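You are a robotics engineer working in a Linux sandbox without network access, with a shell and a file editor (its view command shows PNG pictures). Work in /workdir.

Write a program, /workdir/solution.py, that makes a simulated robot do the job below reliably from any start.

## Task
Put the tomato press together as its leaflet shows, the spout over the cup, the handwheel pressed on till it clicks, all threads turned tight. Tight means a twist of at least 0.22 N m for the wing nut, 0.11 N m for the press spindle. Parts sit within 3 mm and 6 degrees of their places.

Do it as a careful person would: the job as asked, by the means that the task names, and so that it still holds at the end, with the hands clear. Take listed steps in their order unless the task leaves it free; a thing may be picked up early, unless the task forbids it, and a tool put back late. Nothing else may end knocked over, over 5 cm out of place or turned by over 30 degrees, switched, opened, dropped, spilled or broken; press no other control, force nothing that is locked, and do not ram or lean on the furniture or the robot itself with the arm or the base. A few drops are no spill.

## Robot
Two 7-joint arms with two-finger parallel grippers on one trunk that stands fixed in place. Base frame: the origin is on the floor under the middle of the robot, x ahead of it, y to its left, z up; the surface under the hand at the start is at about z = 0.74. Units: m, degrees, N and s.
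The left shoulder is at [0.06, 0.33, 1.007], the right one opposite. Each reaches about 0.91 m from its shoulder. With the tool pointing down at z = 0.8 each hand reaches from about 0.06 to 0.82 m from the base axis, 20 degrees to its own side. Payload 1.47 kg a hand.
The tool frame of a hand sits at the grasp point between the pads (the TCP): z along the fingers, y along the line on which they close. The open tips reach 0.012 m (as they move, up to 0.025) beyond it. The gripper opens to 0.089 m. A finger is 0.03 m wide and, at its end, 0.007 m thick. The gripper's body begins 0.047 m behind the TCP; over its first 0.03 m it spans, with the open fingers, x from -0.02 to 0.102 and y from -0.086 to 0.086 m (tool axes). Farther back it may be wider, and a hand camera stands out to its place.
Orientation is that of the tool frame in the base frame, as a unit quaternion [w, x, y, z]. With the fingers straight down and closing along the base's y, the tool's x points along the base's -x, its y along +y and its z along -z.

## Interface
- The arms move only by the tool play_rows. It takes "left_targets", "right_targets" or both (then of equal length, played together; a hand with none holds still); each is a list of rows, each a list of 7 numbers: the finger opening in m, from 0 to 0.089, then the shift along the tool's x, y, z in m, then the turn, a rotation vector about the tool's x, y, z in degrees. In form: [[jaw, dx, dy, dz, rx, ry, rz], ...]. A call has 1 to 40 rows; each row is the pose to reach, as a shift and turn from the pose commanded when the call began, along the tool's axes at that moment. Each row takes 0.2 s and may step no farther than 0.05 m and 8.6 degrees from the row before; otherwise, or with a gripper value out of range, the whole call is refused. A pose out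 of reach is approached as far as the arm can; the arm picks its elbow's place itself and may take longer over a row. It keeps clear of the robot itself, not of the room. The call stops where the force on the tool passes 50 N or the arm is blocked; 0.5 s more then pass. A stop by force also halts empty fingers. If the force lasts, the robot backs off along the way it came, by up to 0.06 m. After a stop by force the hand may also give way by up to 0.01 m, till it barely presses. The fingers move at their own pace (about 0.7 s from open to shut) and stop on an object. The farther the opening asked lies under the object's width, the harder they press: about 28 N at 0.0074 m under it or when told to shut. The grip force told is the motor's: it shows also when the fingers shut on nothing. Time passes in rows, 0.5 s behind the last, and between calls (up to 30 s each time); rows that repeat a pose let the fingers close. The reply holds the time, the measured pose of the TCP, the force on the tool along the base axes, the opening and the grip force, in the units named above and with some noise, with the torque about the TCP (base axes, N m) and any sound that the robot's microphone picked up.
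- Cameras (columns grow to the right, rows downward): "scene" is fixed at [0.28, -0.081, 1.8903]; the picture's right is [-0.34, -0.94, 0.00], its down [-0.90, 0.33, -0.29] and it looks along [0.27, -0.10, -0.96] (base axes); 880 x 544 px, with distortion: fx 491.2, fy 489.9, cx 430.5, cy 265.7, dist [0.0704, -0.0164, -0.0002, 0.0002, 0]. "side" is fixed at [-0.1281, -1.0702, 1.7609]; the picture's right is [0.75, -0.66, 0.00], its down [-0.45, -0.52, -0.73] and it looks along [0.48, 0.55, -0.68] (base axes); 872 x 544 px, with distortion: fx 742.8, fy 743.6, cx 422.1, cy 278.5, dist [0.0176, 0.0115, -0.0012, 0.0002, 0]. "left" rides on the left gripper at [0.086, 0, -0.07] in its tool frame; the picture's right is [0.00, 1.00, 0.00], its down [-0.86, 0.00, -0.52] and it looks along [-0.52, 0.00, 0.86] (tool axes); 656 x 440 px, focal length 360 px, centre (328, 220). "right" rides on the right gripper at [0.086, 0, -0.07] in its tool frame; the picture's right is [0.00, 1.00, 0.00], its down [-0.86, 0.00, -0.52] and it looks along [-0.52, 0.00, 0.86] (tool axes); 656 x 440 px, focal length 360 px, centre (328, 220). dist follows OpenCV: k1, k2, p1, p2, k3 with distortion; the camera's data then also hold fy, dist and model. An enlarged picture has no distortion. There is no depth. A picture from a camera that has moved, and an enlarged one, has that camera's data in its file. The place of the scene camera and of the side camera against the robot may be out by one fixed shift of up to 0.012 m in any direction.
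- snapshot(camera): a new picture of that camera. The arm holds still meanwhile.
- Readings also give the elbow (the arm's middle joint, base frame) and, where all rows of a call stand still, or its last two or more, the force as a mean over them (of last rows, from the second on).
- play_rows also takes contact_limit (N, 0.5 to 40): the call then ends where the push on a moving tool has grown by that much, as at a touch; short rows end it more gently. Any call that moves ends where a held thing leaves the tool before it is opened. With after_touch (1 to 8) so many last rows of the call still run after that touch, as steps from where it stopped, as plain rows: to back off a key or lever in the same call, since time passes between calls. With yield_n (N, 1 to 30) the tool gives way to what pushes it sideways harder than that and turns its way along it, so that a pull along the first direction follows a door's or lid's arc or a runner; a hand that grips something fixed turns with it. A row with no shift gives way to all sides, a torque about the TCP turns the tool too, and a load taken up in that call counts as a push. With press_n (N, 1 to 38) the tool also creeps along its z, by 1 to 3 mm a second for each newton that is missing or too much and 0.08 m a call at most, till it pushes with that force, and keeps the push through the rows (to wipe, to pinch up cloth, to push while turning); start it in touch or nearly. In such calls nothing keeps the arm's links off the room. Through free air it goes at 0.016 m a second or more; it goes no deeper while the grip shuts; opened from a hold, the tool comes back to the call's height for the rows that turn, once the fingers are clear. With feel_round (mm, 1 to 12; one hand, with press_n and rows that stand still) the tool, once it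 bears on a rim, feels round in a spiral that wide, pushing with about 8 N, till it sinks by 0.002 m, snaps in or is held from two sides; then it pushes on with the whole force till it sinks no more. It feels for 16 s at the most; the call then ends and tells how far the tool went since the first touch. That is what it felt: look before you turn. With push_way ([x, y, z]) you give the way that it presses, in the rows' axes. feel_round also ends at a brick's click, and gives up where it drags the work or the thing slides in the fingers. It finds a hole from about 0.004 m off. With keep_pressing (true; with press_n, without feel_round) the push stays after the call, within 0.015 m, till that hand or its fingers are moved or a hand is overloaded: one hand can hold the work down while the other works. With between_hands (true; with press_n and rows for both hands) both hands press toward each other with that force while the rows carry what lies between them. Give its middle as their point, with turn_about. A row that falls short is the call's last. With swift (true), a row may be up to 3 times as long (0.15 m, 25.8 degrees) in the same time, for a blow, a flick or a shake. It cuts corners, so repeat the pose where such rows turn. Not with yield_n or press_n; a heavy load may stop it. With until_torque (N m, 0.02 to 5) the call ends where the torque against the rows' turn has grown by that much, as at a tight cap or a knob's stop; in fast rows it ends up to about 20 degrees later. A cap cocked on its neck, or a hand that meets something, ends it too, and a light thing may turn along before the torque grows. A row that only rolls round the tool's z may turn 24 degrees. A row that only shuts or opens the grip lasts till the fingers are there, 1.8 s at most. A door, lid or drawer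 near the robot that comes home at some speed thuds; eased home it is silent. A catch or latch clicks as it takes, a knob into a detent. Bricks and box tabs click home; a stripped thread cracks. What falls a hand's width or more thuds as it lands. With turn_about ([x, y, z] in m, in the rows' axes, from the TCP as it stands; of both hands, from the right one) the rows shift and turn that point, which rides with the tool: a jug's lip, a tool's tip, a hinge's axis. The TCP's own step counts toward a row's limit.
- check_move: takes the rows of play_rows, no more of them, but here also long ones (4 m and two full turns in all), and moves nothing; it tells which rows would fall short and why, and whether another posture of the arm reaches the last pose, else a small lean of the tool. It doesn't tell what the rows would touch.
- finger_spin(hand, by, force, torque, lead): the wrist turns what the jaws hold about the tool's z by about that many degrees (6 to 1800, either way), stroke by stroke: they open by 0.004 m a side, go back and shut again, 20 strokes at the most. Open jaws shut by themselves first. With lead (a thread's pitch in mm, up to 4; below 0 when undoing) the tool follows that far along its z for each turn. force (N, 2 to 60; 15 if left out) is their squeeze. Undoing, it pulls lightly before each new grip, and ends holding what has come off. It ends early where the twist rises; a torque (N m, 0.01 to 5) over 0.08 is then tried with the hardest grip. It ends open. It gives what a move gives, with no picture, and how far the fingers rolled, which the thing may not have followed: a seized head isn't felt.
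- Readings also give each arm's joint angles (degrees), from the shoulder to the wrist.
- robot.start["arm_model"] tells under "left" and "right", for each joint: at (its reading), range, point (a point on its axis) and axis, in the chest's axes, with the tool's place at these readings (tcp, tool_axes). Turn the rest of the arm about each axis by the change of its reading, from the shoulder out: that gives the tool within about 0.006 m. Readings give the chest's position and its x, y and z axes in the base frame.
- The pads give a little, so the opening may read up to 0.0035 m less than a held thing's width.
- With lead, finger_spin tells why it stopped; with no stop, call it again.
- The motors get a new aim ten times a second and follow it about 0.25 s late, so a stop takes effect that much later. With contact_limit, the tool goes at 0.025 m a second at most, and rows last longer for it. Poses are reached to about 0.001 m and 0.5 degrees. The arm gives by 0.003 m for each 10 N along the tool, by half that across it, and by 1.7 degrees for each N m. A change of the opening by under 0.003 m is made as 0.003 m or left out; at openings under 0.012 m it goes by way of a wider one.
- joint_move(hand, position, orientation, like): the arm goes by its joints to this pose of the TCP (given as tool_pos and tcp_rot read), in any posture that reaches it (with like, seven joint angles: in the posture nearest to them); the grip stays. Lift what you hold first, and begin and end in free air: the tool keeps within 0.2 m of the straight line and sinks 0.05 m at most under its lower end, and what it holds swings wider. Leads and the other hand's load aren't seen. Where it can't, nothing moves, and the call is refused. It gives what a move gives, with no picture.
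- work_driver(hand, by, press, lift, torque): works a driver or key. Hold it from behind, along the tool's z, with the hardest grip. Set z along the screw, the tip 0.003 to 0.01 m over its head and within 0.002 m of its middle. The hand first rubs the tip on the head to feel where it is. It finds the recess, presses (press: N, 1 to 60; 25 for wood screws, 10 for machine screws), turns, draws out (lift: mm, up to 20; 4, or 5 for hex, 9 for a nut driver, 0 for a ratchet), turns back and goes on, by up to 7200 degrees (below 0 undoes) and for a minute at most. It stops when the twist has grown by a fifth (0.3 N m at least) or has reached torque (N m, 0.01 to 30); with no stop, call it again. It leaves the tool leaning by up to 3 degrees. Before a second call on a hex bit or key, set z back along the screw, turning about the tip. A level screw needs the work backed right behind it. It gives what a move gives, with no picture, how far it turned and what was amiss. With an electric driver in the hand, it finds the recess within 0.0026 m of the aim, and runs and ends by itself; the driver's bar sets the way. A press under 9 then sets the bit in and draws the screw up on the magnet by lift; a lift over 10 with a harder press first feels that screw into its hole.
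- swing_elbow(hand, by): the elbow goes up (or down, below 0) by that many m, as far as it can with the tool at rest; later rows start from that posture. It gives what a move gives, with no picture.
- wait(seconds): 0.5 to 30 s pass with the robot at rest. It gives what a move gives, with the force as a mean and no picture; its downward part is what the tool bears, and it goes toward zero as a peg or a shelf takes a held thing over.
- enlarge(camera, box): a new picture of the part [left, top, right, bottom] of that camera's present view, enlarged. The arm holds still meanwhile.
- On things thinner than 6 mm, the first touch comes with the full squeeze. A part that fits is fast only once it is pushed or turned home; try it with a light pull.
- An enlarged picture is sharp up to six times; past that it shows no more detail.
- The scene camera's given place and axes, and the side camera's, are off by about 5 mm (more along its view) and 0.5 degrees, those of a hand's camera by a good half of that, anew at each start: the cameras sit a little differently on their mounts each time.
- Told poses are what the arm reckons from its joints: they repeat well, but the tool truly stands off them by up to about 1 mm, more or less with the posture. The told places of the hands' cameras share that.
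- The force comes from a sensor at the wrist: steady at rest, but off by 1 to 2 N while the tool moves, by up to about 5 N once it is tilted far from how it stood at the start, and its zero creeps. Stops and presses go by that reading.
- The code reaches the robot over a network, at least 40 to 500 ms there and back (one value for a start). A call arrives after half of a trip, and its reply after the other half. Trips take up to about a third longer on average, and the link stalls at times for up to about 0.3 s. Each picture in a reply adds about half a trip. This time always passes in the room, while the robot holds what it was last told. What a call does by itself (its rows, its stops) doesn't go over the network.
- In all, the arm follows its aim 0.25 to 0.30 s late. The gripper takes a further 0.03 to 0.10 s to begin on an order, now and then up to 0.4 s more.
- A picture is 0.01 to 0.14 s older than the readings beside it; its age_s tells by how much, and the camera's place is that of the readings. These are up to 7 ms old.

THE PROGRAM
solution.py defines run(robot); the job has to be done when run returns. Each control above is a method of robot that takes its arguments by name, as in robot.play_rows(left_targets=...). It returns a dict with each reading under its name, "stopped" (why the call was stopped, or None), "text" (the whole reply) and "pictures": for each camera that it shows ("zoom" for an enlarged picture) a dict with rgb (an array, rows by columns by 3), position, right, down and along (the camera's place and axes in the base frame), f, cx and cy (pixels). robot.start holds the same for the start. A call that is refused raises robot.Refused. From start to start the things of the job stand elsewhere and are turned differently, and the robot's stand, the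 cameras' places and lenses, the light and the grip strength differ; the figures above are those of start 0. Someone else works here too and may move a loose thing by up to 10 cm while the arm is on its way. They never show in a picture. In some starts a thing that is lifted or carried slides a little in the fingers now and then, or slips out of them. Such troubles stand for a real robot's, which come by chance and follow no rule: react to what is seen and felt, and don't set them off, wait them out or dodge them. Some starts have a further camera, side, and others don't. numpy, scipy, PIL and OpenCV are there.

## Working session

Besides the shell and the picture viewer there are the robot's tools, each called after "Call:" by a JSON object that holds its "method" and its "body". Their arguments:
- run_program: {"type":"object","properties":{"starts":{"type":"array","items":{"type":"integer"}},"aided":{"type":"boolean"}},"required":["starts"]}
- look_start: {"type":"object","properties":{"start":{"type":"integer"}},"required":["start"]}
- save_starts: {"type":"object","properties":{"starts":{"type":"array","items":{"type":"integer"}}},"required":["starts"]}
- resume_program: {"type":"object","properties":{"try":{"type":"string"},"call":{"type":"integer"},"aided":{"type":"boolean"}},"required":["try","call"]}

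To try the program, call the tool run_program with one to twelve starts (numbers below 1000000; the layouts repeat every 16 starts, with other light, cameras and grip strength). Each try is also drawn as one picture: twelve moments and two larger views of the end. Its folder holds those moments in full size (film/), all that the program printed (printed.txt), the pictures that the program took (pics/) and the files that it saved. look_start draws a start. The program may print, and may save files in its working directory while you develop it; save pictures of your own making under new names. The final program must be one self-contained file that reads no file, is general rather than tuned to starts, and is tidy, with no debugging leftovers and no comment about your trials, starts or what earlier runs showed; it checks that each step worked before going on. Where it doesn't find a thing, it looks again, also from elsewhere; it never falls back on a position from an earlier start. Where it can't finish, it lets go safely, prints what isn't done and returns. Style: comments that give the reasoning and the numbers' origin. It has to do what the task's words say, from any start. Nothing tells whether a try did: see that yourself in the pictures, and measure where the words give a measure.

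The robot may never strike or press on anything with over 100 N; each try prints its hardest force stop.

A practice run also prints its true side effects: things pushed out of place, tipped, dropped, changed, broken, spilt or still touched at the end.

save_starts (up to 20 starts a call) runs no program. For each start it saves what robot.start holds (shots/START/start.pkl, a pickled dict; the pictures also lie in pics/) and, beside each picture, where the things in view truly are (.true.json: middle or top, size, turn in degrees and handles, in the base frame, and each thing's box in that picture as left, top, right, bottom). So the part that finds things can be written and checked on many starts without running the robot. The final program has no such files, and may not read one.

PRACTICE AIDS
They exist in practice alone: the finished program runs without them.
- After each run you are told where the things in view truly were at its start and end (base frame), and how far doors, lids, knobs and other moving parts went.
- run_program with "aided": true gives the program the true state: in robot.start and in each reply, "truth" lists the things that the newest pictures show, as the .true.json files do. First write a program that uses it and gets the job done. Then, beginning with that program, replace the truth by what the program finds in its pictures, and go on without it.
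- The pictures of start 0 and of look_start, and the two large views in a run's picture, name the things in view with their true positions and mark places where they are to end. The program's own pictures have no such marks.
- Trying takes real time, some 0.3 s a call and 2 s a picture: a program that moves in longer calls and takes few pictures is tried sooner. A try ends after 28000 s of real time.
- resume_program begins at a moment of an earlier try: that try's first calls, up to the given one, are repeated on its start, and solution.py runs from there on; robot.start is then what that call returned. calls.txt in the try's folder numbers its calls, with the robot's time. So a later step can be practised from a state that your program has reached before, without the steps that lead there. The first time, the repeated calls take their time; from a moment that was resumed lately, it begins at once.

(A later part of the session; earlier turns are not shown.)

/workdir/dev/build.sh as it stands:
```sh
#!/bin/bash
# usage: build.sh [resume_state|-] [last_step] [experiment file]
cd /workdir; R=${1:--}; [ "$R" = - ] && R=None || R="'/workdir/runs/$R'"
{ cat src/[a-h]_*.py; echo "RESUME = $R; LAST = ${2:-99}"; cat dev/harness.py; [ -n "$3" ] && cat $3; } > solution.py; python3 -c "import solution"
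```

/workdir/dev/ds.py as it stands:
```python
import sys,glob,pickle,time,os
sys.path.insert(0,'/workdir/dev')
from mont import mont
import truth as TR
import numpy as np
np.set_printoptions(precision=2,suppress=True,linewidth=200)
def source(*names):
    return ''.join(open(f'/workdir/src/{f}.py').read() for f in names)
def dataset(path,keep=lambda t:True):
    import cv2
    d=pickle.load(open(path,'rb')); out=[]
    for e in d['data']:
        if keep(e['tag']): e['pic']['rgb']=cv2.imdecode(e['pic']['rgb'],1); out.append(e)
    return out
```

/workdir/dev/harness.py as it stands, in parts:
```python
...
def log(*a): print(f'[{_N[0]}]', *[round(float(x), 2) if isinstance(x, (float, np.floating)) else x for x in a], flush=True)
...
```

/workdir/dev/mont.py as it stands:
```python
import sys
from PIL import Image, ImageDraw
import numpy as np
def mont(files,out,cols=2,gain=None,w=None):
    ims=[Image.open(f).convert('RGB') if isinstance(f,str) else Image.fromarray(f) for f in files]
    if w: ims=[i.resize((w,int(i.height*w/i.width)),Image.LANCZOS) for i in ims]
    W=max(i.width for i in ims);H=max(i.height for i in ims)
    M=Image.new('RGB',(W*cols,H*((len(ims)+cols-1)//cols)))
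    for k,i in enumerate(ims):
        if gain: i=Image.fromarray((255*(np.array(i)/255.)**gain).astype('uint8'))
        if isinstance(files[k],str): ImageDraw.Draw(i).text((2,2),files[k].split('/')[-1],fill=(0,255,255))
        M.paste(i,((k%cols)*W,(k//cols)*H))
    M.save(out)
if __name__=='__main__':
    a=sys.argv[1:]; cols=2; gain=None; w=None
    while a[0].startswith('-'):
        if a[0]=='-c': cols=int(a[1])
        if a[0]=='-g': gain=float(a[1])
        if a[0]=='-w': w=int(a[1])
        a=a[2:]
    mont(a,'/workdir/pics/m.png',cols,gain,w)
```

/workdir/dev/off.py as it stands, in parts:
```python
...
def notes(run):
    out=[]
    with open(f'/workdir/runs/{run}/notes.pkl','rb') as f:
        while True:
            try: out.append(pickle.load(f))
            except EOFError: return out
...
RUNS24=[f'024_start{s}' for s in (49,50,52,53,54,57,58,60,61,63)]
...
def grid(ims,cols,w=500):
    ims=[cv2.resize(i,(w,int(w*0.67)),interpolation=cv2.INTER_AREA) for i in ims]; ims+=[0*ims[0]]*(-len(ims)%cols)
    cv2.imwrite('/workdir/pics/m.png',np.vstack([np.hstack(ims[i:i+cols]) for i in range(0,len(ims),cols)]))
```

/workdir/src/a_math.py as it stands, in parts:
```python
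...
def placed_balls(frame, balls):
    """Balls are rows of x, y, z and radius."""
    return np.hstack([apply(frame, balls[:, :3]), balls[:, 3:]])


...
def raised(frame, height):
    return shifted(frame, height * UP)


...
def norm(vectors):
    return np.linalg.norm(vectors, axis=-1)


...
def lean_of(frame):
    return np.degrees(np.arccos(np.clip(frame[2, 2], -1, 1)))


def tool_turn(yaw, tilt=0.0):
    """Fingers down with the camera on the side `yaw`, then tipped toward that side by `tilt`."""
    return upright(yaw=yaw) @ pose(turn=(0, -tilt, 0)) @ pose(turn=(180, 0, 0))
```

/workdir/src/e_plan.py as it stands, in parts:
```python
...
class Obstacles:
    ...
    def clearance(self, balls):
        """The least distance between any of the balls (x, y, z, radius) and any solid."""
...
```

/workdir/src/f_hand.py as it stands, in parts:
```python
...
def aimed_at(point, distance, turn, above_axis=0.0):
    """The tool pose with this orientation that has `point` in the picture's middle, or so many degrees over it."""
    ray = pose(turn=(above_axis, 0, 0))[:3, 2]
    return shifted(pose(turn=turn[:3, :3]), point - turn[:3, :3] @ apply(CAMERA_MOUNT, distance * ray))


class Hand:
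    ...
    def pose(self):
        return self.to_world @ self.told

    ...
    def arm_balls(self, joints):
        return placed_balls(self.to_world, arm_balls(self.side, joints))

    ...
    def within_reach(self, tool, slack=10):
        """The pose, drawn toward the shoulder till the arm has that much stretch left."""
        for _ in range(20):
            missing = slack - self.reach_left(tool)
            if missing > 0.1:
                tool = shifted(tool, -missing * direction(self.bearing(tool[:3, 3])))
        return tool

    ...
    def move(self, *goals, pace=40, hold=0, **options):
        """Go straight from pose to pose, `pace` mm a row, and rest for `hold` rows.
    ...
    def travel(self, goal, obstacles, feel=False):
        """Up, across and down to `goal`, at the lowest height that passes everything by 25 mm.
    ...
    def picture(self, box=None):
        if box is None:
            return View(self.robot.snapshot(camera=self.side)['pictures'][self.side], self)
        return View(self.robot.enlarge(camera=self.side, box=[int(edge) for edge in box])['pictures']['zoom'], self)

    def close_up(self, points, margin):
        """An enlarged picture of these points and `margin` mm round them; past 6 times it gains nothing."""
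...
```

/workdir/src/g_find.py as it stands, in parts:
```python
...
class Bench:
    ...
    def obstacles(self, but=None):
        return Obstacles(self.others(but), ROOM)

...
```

View /workdir/pics/m1.png

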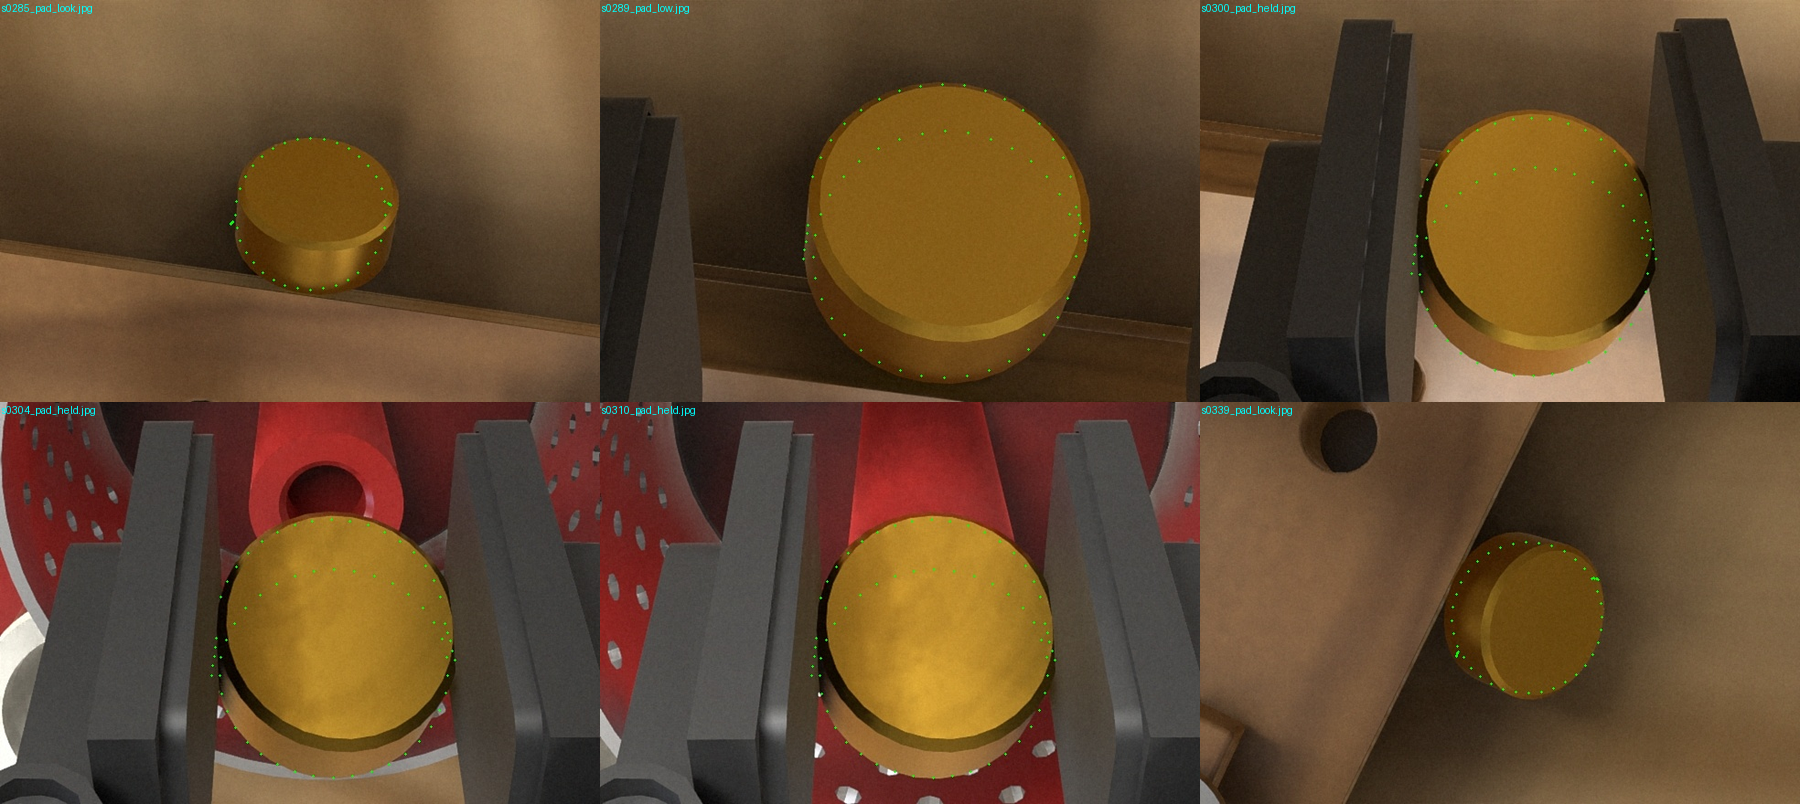

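View /workdir/pics/m.png

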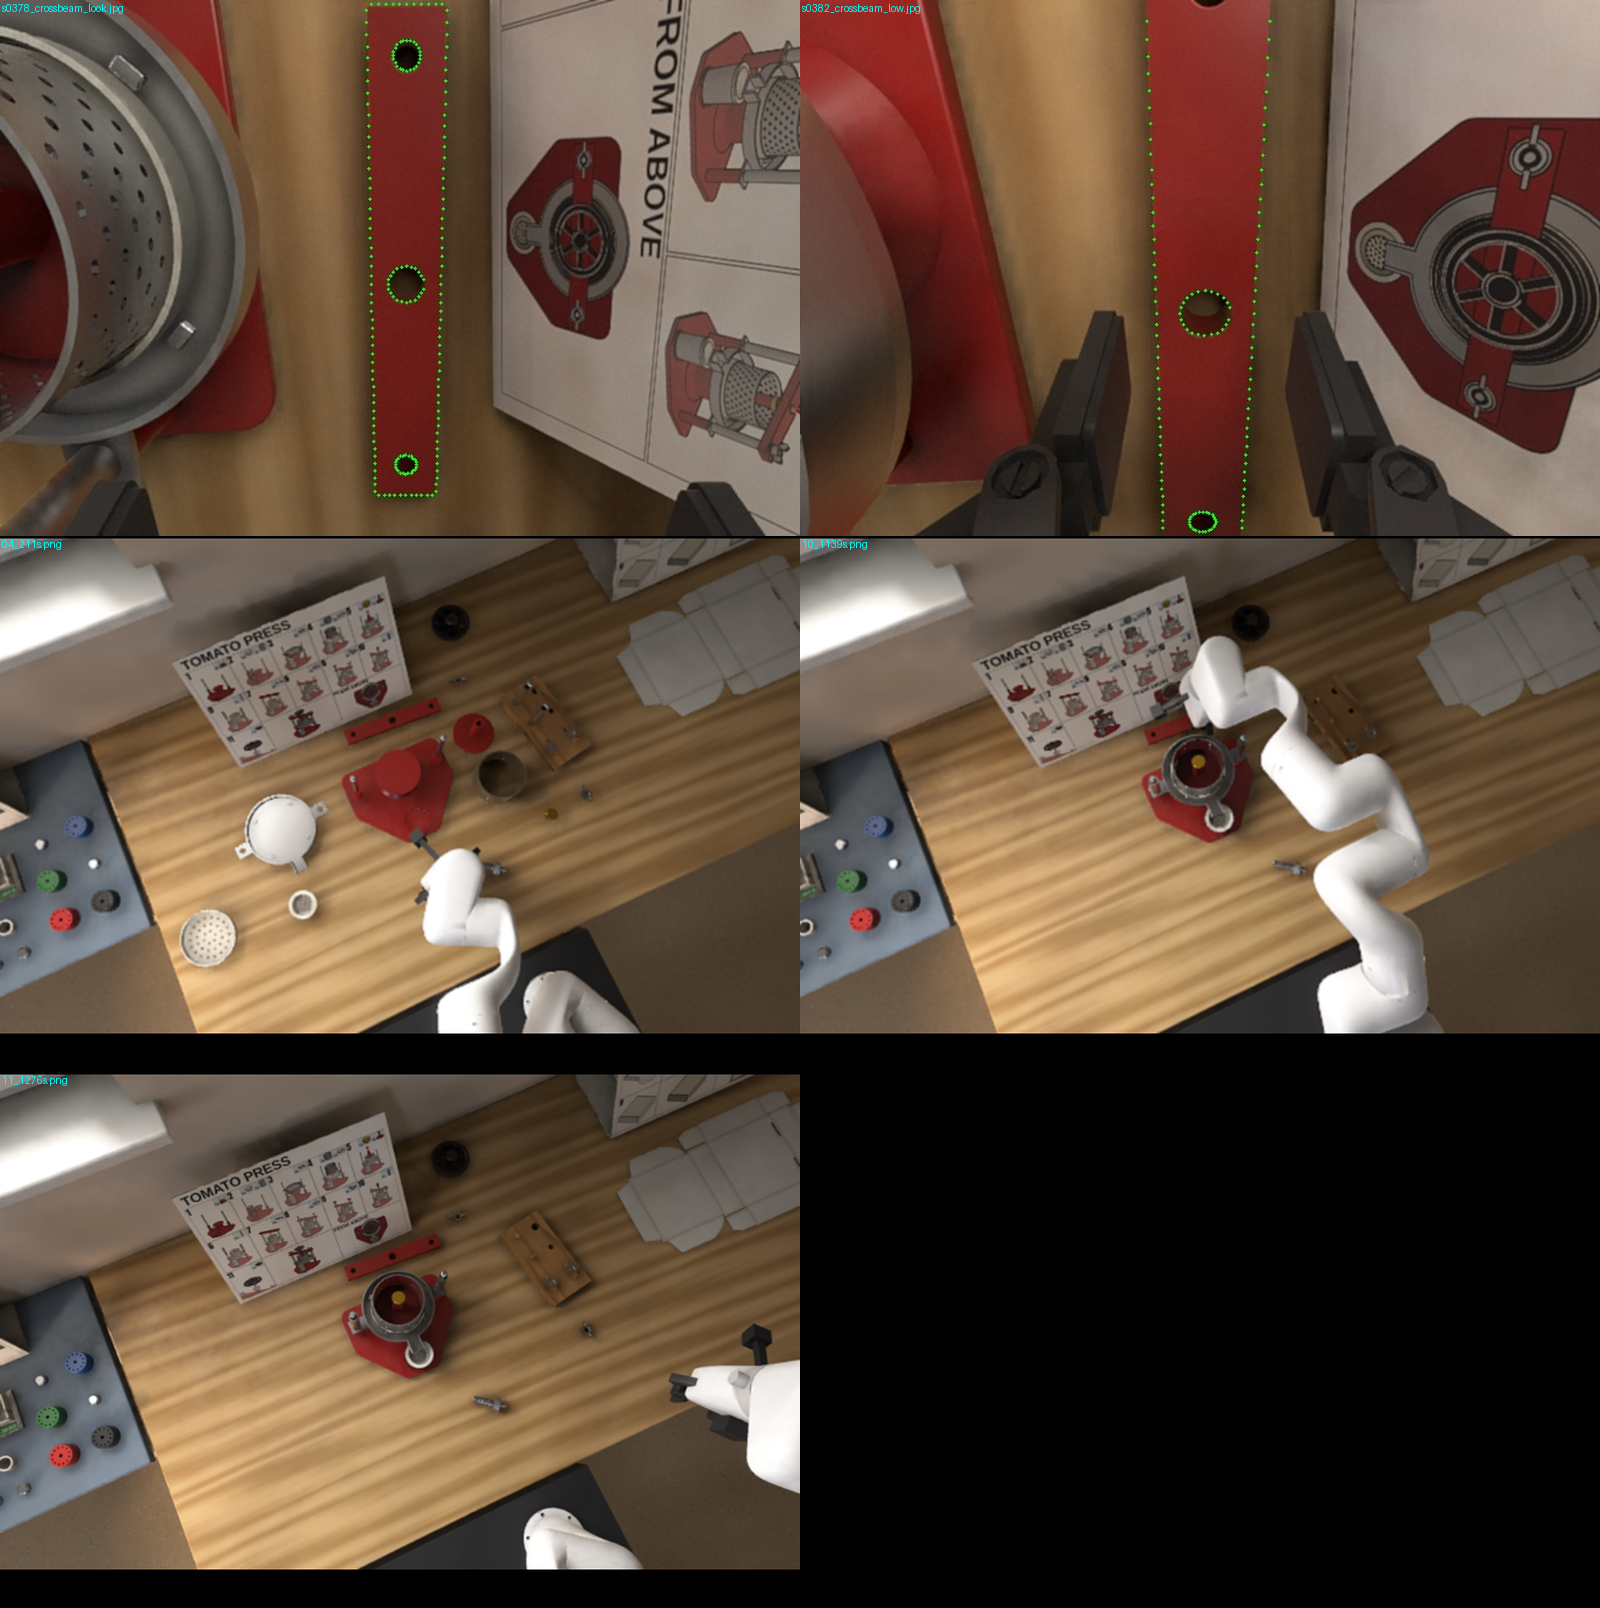

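```bash
cd /workdir; cat > dev/x7.py <<'EOF'
def experiment(job, robot, st):
    hand = job.hands[1]
    log('pose', hand.pose[:3, 3], lean_of(hand.pose), 'F', hand.force, 'T', hand.torque, hand.joints, robot.start.get('text'))
    balls = placed_balls(hand.pose, hand.balls())
    for p in job.parts:
        o = Obstacles([p]); c = [o.clearance(b[None]) for b in balls]; k = int(np.argmin(c))
        log(p.kind.name, c[k], hand.balls()[k], 'arm', o.clearance(hand.arm_balls(hand.joints)))
    for cam, box in (('scene', None), ('side', None)):
        try: robot.snapshot(camera=cam)
        except Exception as e: log(e)
    left = job.hands[0]
    left.travel(left.within_reach(aimed_at(np.array([120, -40, 100.]), 420, tool_turn(-80, 75))), job.obstacles())
    left.picture(); left.close_up(np.array([[120, -40, 100.]]), 110)
    z = hand.pose
    s = hand.move(raised(z, 10), pace=3); 
    for k in range(14):
        hand.move(raised(z, 10 - 1.5 * k), hold=2); log(hand.pose[:3, 3], hand.force, hand.torque)
        if norm(hand.force) > 12: break
    left.close_up(np.array([[120, -40, 100.]]), 110)
EOF
dev/build.sh 025_start66/state_t387.pkl 99 dev/x7.py
```

```text
(no output)
```

Call:
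{"method": "resume_program", "body": {"try": "025_start66", "call": 387}}

```text
start 66: the program ran to its end; ended at 808 s after 20 calls; force stops 0; side effects: tp pan is still touched; picture: runs/026_start66/film.png
truly, at the start (base frame, m): juice cup middle [0.384, -0.234, 0.77], turned -32.0 degrees; seed sieve middle [0.456, 0.059, 0.75], turned -142.0 degrees; juice pan middle [0.609, 0.04, 0.751], turned -86.0 degrees; drain tray middle [0.477, 0.261, 0.749], turned 94.0 degrees; press basket middle [0.526, -0.433, 0.776], turned -90.0 degrees; pressing plate middle [0.643, -0.435, 0.781], turned -89.0 degrees; thrust pad middle [0.407, -0.506, 0.749], turned 10.0 degrees; spacer tube middle [0.608, -0.558, 0.814], turned -80.0 degrees; washer middle [0.539, -0.57, 0.772], turned -80.0 degrees; spacer tube middle [0.665, -0.548, 0.814], turned -80.0 degrees; washer middle [0.549, -0.623, 0.772], turned -80.0 degrees; crossbeam middle [0.745, -0.281, 0.748], turned -94.0 degrees; wing nut middle [0.769, -0.457, 0.751], turned 72.0 degrees; wing nut middle [0.416, -0.597, 0.751], turned 177.0 degrees; press spindle middle [0.362, -0.334, 0.753], turned 104.0 degrees; handwheel middle [0.905, -0.503, 0.754], turned 139.0 degrees
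truly, at the end (base frame, m): juice cup middle [0.515, -0.235, 0.782], turned -32.0 degrees; seed sieve middle [0.514, -0.235, 0.806], turned 143.0 degrees; juice pan middle [0.609, -0.236, 0.831], turned -90.0 degrees; drain tray middle [0.62, -0.235, 0.833], turned 109.0 degrees; press basket middle [0.621, -0.235, 0.864], turned -60.0 degrees; pressing plate middle [0.621, -0.235, 0.869], turned -59.0 degrees; thrust pad middle [0.621, -0.235, 0.913], turned 10.0 degrees; spacer tube middle [0.62, -0.329, 0.876], turned -50.0 degrees; washer middle [0.539, -0.57, 0.772], turned -80.0 degrees; spacer tube middle [0.619, -0.141, 0.876], turned -52.0 degrees; washer middle [0.549, -0.623, 0.772], turned -80.0 degrees; crossbeam middle [0.745, -0.281, 0.748], turned -94.0 degrees; wing nut middle [0.769, -0.457, 0.751], turned 72.0 degrees; wing nut middle [0.416, -0.597, 0.751], turned 177.0 degrees; press spindle middle [0.362, -0.334, 0.753], turned 104.0 degrees; handwheel middle [0.905, -0.503, 0.754], turned 139.0 degrees
```

```bash
cd /workdir; cat runs/026_start66/log.txt | cut -c1-220; ls runs/026_start66/pics | tail; python3 dev/mont.py -c 2 -w 800 -g 0.7 $(ls runs/026_start66/pics/*.png | tail -4)
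```

```text
[387] pose [124.33 -49.78  58.24] 170.35 F [ 1.  -0.6  0.6] T [0.   0.11 0.07] [-165.3  -57.1  155.4   62.7   33.3   66.2 -100.4] t: 775.7
left_tool_pos: [0.2482, 0.5596, 1.1004]
left_tcp_rot: [0.0, 0.906, 0.423, 0.001]
left_ft_force: [-0.1, -0.5, 0.2]
left_ft_torque: [0.07, -0.01, 0.01]
left_width: 0.0888
left_gripper_force: 0.0
left_joint angles: [-33.6, -35.7, -11.6, 126.0, -6.7, 89.1, 7.2]
left_elbow: [-0.0531, 0.267, 1.2751]
right_tool_pos: [0.7443, -0.2849, 0.7982]
right_tcp_rot: [-0.059, 0.726, 0.683, 0.06]
right_ft_force: [1.0, -0.6, 0.6]
right_ft_torque: [0.0, 0.11, 0.07]
right_width: 0.0444
right_gripper_force: 0.1
right_joint angles: [-165.3, -57.1, 155.4, 62.7, 33.3, 66.2, -100.4]
right_elbow: [0.328, -0.282, 1.1259]
right joints allow a turn about the tool's z of: [280.0, -80.0]
chest position: [0.0001, -0.0001, 1.007]
chest axes: [[1.0, 0.0, 0.0], [0.0, 1.0, 0.0001], [0.0, -0.0001, 1.0]]
stopped in row 4 (right hand): the force on the tool changed by as much as was asked; the commanded pose now lies on the row's line, as far along as the tool got
[387] base 36.0 [  0. -56. -43.   8.] arm 49.82
[387] leaflet 25.26 [-7. 33. 15.  1.] arm 139.25
[387] rack 205.68 [-41.   0. -91.  18.] arm 274.41
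[387] pan 3.47 [  0. -56. -43.   8.] arm 156.06
[387] tray 22.72 [  0. -56. -43.   8.] arm 158.16
[387] basket 26.89 [  0. -56. -43.   8.] arm 102.24
[387] handwheel 200.91 [-13.  40. -57.  10.] arm 304.2
[387] plate 31.71 [  0. -56. -43.   8.] arm 107.24
[387] crossbeam 18.46 [-14.  23.  22.   1.] arm 239.02
[387] cup 148.45 [  0. -56. -43.   8.] arm 226.21
[387] sieve 146.98 [  0. -56. -43.   8.] arm 221.61
[387] tube 118.0 [ 87.   0. -78.  21.] arm 155.86
[387] tube 60.71 [  0. -57. -55.   8.] arm 71.49
[387] washer 294.23 [-41.   0. -91.  18.] arm 301.49
[387] washer 328.62 [-41.   0. -91.  18.] arm 331.55
[387] pad 72.95 [  23.44  -40.   -115.     10.  ] arm 97.64
[387] spindle 305.06 [  0. -56. -43.   8.] arm 291.18
[387] wing nut 393.93 [-16.24 -40.   -75.    10.  ] arm 374.19
[387] wing nut 138.59 [-41.   0. -91.  18.] arm 255.63
[391]   travel left [ 77. 202. 301.] top 360 lack 0 miss [-1.   0.4 -0.3] slack 103 elbow 480/454 armroom 225 q7 -113
[395] [124.03 -49.78  68.44] [ 0.3  0.1 -0.2] [-0.01  0.06  0.01]
[396] [124.33 -49.78  66.74] [ 0.6  0.3 -0.4] [-0.02  0.08  0.02]
[397] [124.63 -50.08  65.44] [ 0.4  0.7 -0.3] [-0.09  0.04  0.02]
[398] [124.13 -49.68  63.94] [ 0.4  0.4 -0.3] [-0.04  0.05  0.01]
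[399] [124.23 -49.58  61.84] [ 0.2  0.2 -0.4] [-0.01  0.04  0.01]
[400] [124.63 -49.98  61.34] [ 0.2  0.6 -0.2] [-0.08  0.02  0.01]
[401] [124.33 -50.08  59.04] [ 0.5  0.4 -0.2] [-0.04  0.07  0.01]
[402] [124.43 -49.38  57.34] [1.2 0.4 0.6] [-0.05  0.13  0.02]
[403] [124.53 -50.68  57.74] [2.8 0.8 2.1] [-0.08  0.36  0.02]
[404] [124.33 -49.88  57.34] [ 4.1 -0.8  5.3] [0.01 0.59 0.08]
[405] [124.43 -49.68  56.84] [ 3.1 -1.2  9.8] [0.06 0.87 0.14]
[406] [125.53 -50.47  56.04] [ 4.2 -0.6 15.2] [0.03 1.31 0.11]
[407] END real 524.93 cpu 1.07
438_scene.json
438_scene.png
439_side.json
439_side.png
442_left.json
442_left.png
443_zoom.json
443_zoom.png
457_zoom.json
457_zoom.png
```

View /workdir/pics/m.png

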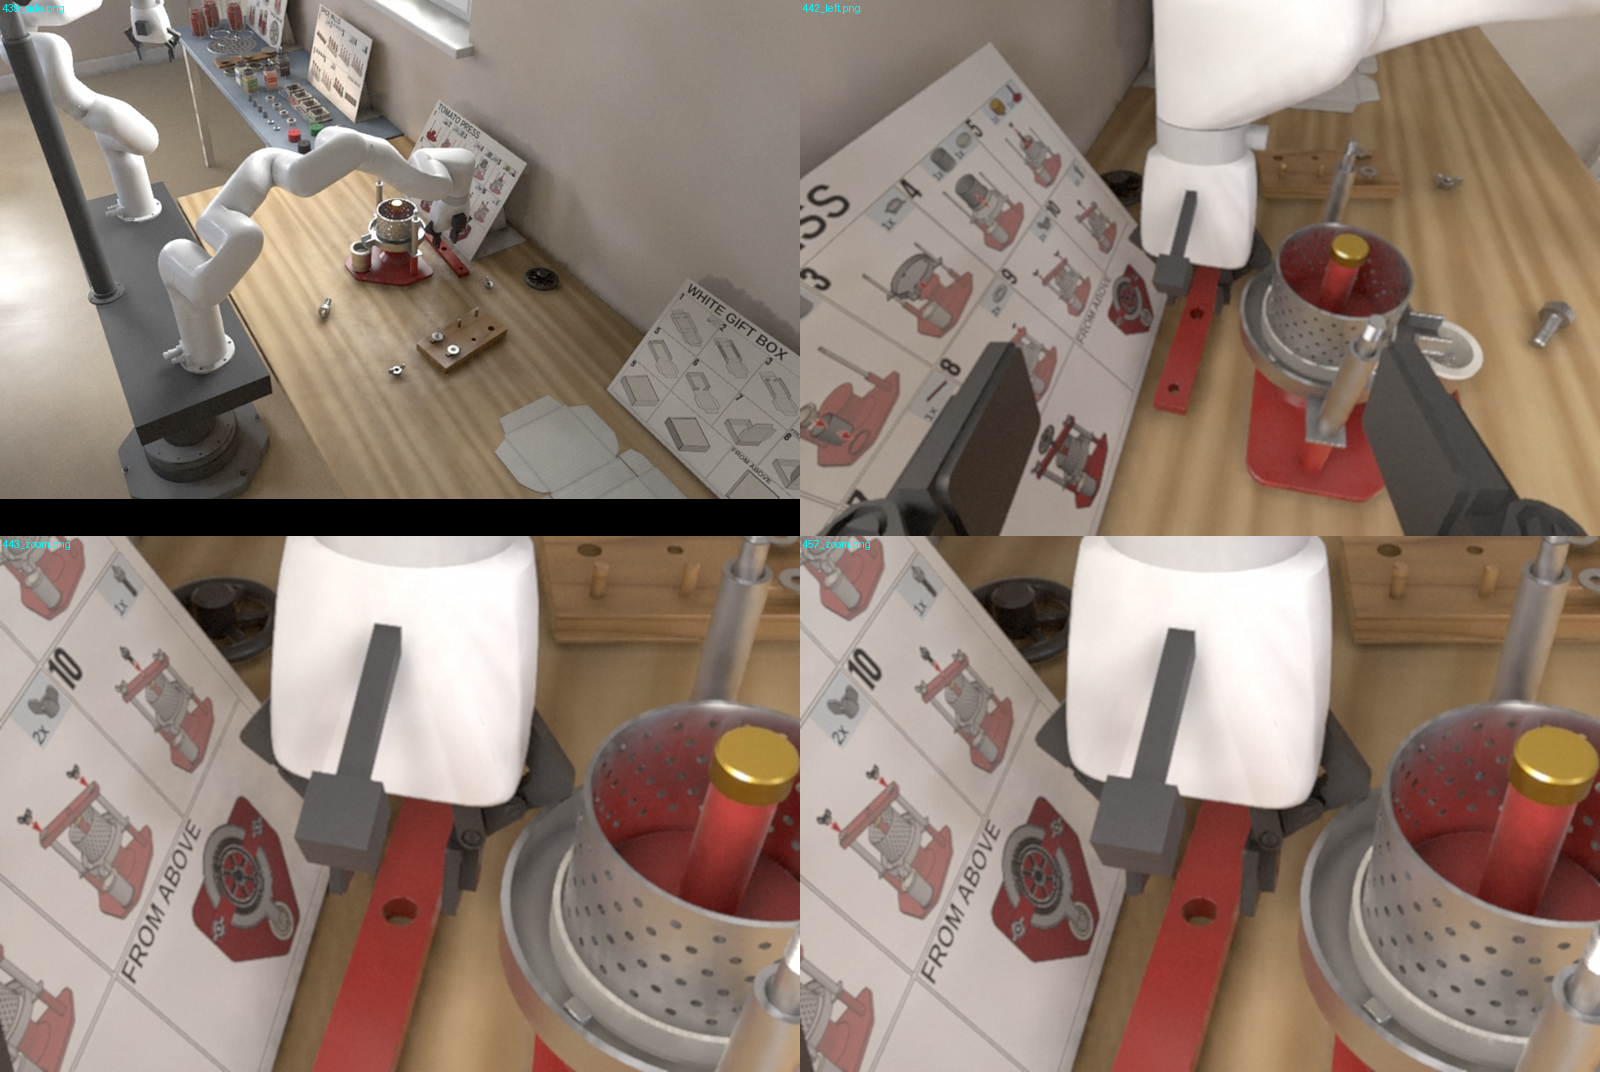

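```bash
cd /workdir; cat dev/x6.py; cat dev/t6.py; cat > dev/q.py <<'EOF'
from off import *
N=notes('024_start49')
import collections
print(collections.Counter(n['tag'] for n in N))
for n in N:
    if n['tag']=='landed': print({k:(v if k!='truth' else '...') for k,v in n.items()}); break
v=[n for n in N if n['tag']=='view'][-1]
for t in v['truth'][:3]: print(t)
EOF
python3 dev/q.py
```

```text
# drop statistics: every part is taken (half of them higher than the program thinks), carried and dropped on the way
NAMES={'juice cup':CUP,'seed sieve':SIEVE,'juice pan':PAN,'drain tray':TRAY,'press basket':BASKET,'pressing plate':PLATE,'thrust pad':PAD,'spacer tube':TUBE,'crossbeam':BEAM,'washer':WASHER,'wing nut':NUT,'press spindle':SPINDLE,'handwheel':WHEEL}
rng=np.random.default_rng()
MOST={CUP:18,SIEVE:4,PAN:10,TRAY:7,BASKET:20,PLATE:14,PAD:5,TUBE:16,BEAM:5,WASHER:2,NUT:3,SPINDLE:4,WHEEL:8}
def meddle(job, move, part, tool):
    up = 0 if move.drag or rng.random() < 0.4 else rng.uniform(0.3, 1) * MOST[part.kind]
    note('meddle', up=up); log('MEDDLE', up)
    return raised(tool, up)
def drop_on_way(job, hand, goal, row):
    play = hand.play; count = [0]
    def dropping(rows, **o):
        rows = list(rows)
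        if count[0] + len(rows) <= row: count[0] += len(rows); return play(rows, **o)
        k = row - count[0]; rows = (rows + rows[-1:] * 3)[:k + 3]
        t = [[(hand.jaws if i < k else min(OPEN, hand.opening + 8)) / 1000, *np.divide(r[:3], 1000), *r[3:]] for i, r in enumerate(rows)]
        hand.jaws = t[-1][0] * 1000
        hand.read(hand.robot.play_rows(**{f'{hand.side}_targets': np.array(t).tolist()}))
        raise Trouble('dropped')
    hand.play = dropping
    try: hand.travel(goal, job.obstacles(job.in_hand[1])); hand.rest(20)
    except Trouble as e: log('  ', e, 'row', row, 'at', hand.pose[:3, 3].round())
    del hand.play
def world(job, t): return apply(job.hands[1].to_world, from_metres(t['centre']))
def experiment(job, robot, st):
    save(job, 0); known = []
    for step in STEPS:
        kind = step.kind; hand = None
        part = [p for p in job.parts if p.kind is kind and not p.mounted][0]; origin = part.middle
        goal = upright(*step.place); hover = step.entry - step.drop + 10
        goals = [raised(goal, step.drop) @ upright(yaw=yaw) for yaw in (range(0, 180, 15) if kind is NUT else (0,))]
        try:
            if kind is BEAM: job.stage(part, goals, hover)
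            def plan():
                m = plan_move(job.hands, part, goals, hover, job.others(part))
                return m or plan_stopover(job.hands, part, goals, hover, job.others(part))
            try: job.fetch(part, plan)
            except Trouble as e:
                log('TROUBLE', e)
                if 'slid too far' not in str(e): raise
            move = job.in_hand[0]; hand = move.hand
            drop_on_way(job, hand, raised(move.goal, hover) @ inv(job.held), int(rng.integers(2, 11)))
        except job.troubles as e: log('TROUBLE', e)
        try:
            for h in job.hands:
                if len(h.load) or h is hand: h.load = h.load[:0]; h.set_jaws(h.opening + 8); hand = h
            job.in_hand = job.held = None
            if hand is None:
                for h in job.hands: h.move(h.within_reach(raised(h.pose, 40), 2), pace=8)
                part.mounted = True; continue
            hand.go(hand.within_reach(raised(hand.pose, max(0, 200 - hand.pose[2, 3]))))
            job.park(hand); robot.wait(seconds=3)
            truth = robot.snapshot(camera='scene').get('truth') or []
            truth = truth['things'] if isinstance(truth, dict) else truth
            mine = [t for t in truth if NAMES.get(t['name']) is kind]
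            others = [p.middle for p in job.others(part) if p.kind is kind or p.kind.name == 'x' + kind.name]
            mine.sort(key=lambda t: -min([norm((world(job, t) - o)[:2]) for o in others] + [1e3]))
            job.parts.remove(part)
            if not mine: log('LANDED', kind.name, 'not in view'); continue
            t = mine[0]; c = world(job, t); size = np.array(t['size']) * 1000
            log('LANDED', kind.name, 'tilt', t['tilt'], 'yaw', t['yaw'], 'z', (np.array(t['foot_top_z']) * 1000 - 740).round(), 'at', c.round(), 'way', norm((c - origin)[:2]).round(), 'size', size)
            top = t['foot_top_z'][1] * 1000 - 740
            dummy = Kind('x' + kind.name, rim(5, 1), rim(5, 1), 'grey', [block((-size[0] / 2, size[0] / 2), (-size[1] / 2, size[1] / 2), (0, top))])
            KINDS[dummy.name] = dummy
            job.parts.append(Part(dummy, upright(*c[:2], 0, t['yaw']), True))
            if abs(c[0]) < 350 and abs(c[1]) < 570 and top > 0 and (t['tilt'] > 3 or t['foot_top_z'][0] > 0.742 or kind is WASHER):
                hand = job.nearer_hand(job.parts[-1])
                for swing in (0, 70):
                    job.view_from(hand, c, max(175, 2.2 * (kind.radius + 20)), tool_turn(hand.bearing(c) + swing, 20))
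                    v = hand.close_up(np.array([c]), kind.radius + 20); note('landed', kind=kind.name, truth=t, centre=c)
                    cv2.imwrite(f'L{_N[0]:04d}_{kind.name.replace(" ", "")}.jpg', v.rgb[..., ::-1])
        except job.troubles as e: log('TROUBLE after', e)
    note('overview')
    for hand in job.hands: job.overview(hand, (0, 0))
    for hand in job.hands: job.park(hand)
    note('end', truth=robot.snapshot(camera='scene').get('truth'))
    job.parts = [p for p in job.parts if not p.kind.name.startswith('x')]
    save(job, 'dropped')
import sys; sys.path.insert(0,'/workdir/dev')
from ds import *
exec(source('a_math','b_arm','c_vision','d_parts','e_plan','f_hand','g_find','h_job'))
log=lambda *a:0
K={'juice cup':CUP,'seed sieve':SIEVE,'juice pan':PAN,'drain tray':TRAY,'press basket':BASKET,'pressing plate':PLATE,'thrust pad':PAD,'spacer tube':TUBE,'crossbeam':BEAM,'washer':WASHER,'wing nut':NUT,'press spindle':SPINDLE,'handwheel':WHEEL}
class R: start=pickle.load(open('/workdir/shots/0/start.pkl','rb'))
def world(l):
    B=TR.BASE[l]-([8,0] if l in(12,14) else 0); hs=[Hand(R,'left'),Hand(R,'right')]
    for h in hs: h.to_world=upright(*-B)
    P=[Part(BASE,np.eye(4)),Part(LEAFLET,upright(*{0:(164,88,0,1.6),2:(165,96),6:(182,91),9:(171,102,0,-2),1:(164,114,0,3.5),3:(168,76),7:(174,129),12:(172,90)}.get(l,(175,115))))]
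    for n,c,y,t in TR.layout(l):
        k=K[n]; x,yy=c[:2]-B; F=upright(x,yy)@k.rests[0]
        if k is PAN: F=upright(x,yy,0,y+90)@upright(12.5)
        if k is BEAM: F=upright(x,yy,0,y+90)
        if k is NUT: F=upright(x,yy,0,y)
        if k is SPINDLE: F=upright(x,yy,0,y-90)@upright(15)@k.rests[0]
        if k is PAD and t: F=upright(x,yy,0,-113)@k.rests[1]
        P.append(Part(k,F))
        if k is WASHER: ry=y+90
    m=np.mean([p.pose[:3,3] for p in P if p.kind is WASHER],0); P.append(Part(RACK,upright(m[0],m[1],0,ry)@upright(54.5)))
    return hs,P
def d(m):
    t=m.start@m.grip.tool; return '%s%.1f/t%d'%(m.hand.side[0],m.cost,180-lean_of(t))
for l in map(int,sys.argv[2:] if __name__=="__main__" else []):
    hs,P=world(l); t=time.time(); o=f'{l}:'
    for s in STEPS:
        k=s.kind; g=upright(*s.place); e=s.entry-s.drop+10
        p=[p for p in P if p.kind is k and not p.mounted][0]; oth=[q for q in P if q is not p]; t1=time.time()
        if sys.argv[1]=='all' or k.name[:4] in sys.argv[1]:
            gs=[raised(g,s.drop)@upright(yaw=a) for a in (range(0,180,15) if k is NUT else [0])]
            m=plan_move(hs,p,gs,e,oth); o+=' '+k.name[:4]+':'
            if m is None:
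                m=k is BEAM and plan_drag(hs,p,gs,e,oth) or plan_stopover(hs,p,gs,e,oth)
                if m is None: o+='NOSTOP'
                else:
                    o+=d(m)+('[y%d r%d %s]'%(m.grip.tool[1,3],np.degrees(np.arcsin(m.grip.tool[2,1])),m.drag) if k is BEAM else '')+'>'; p.pose=m.goal; m=plan_move(hs,p,gs,e,oth)
            o+=d(m) if m else 'NONE'
        p.pose=g; p.mounted=True
        if time.time()-t1>4: o+='(%ds)'%(time.time()-t1)
    print(o,flush=True)
Counter({'view': 137, 'landed': 18, 'meddle': 14, 'held': 14, 'overview': 1, 'end': 1})
{'tag': 'landed', 'call': 124, 'kind': 'cup', 'truth': '...', 'centre': array([-67.25, -30.19,  40.35])}
{'name': 'juice cup', 'centre': [0.602, -0.015, 0.781], 'size': [0.056, 0.055, 0.06], 'yaw': -131.0, 'tilt': 91, 'foot_top_z': [0.747, 0.815]}
{'name': 'seed sieve', 'centre': [0.515, 0.347, 0.75], 'size': [0.058, 0.057, 0.021], 'yaw': -127.0, 'tilt': 0, 'foot_top_z': [0.74, 0.761]}
{'name': 'juice pan', 'centre': [0.686, 0.196, 0.759], 'size': [0.216, 0.175, 0.022], 'yaw': -85.0, 'tilt': 4, 'foot_top_z': [0.74, 0.778]}
```

```bash
cd /workdir; cat > dev/q.py <<'EOF'
from off import *
ims={}
for run in RUNS24:
    N=notes(run); L=[n for n in N if n['tag']=='landed']
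    for n in L[::2]:
        t=n['truth']; f=glob.glob(f'/workdir/runs/{run}/L{n["call"]:04d}_*')[0]
        im=cv2.imread(f); im=(255*(im/255.)**0.7).astype(np.uint8)
        cv2.putText(im,f'{run[-2:]} {n["call"]} t{t["tilt"]} z{t["foot_top_z"][0]*1000-740:.0f}-{t["foot_top_z"][1]*1000-740:.0f}',(4,36),0,1.3,(255,255,0),3)
        ims.setdefault(n['kind'],[]).append(im)
print({k:len(v) for k,v in ims.items()})
grid(ims['cup']+ims['pad']+ims['wing nut']+ims['plate']+ims['tube']+ims['handwheel'],8,250); os.rename('/workdir/pics/m.png','/workdir/pics/m1.png')
grid(sum([v for k,v in ims.items() if k not in('cup','pad','wing nut','plate','tube','handwheel')],[]),8,250)
EOF
python3 dev/q.py
```

```text
{'cup': 8, 'pan': 2, 'plate': 4, 'pad': 8, 'tube': 19, 'washer': 20, 'spindle': 7, 'basket': 3, 'wing nut': 4, 'crossbeam': 1, 'sieve': 2, 'handwheel': 2}
```

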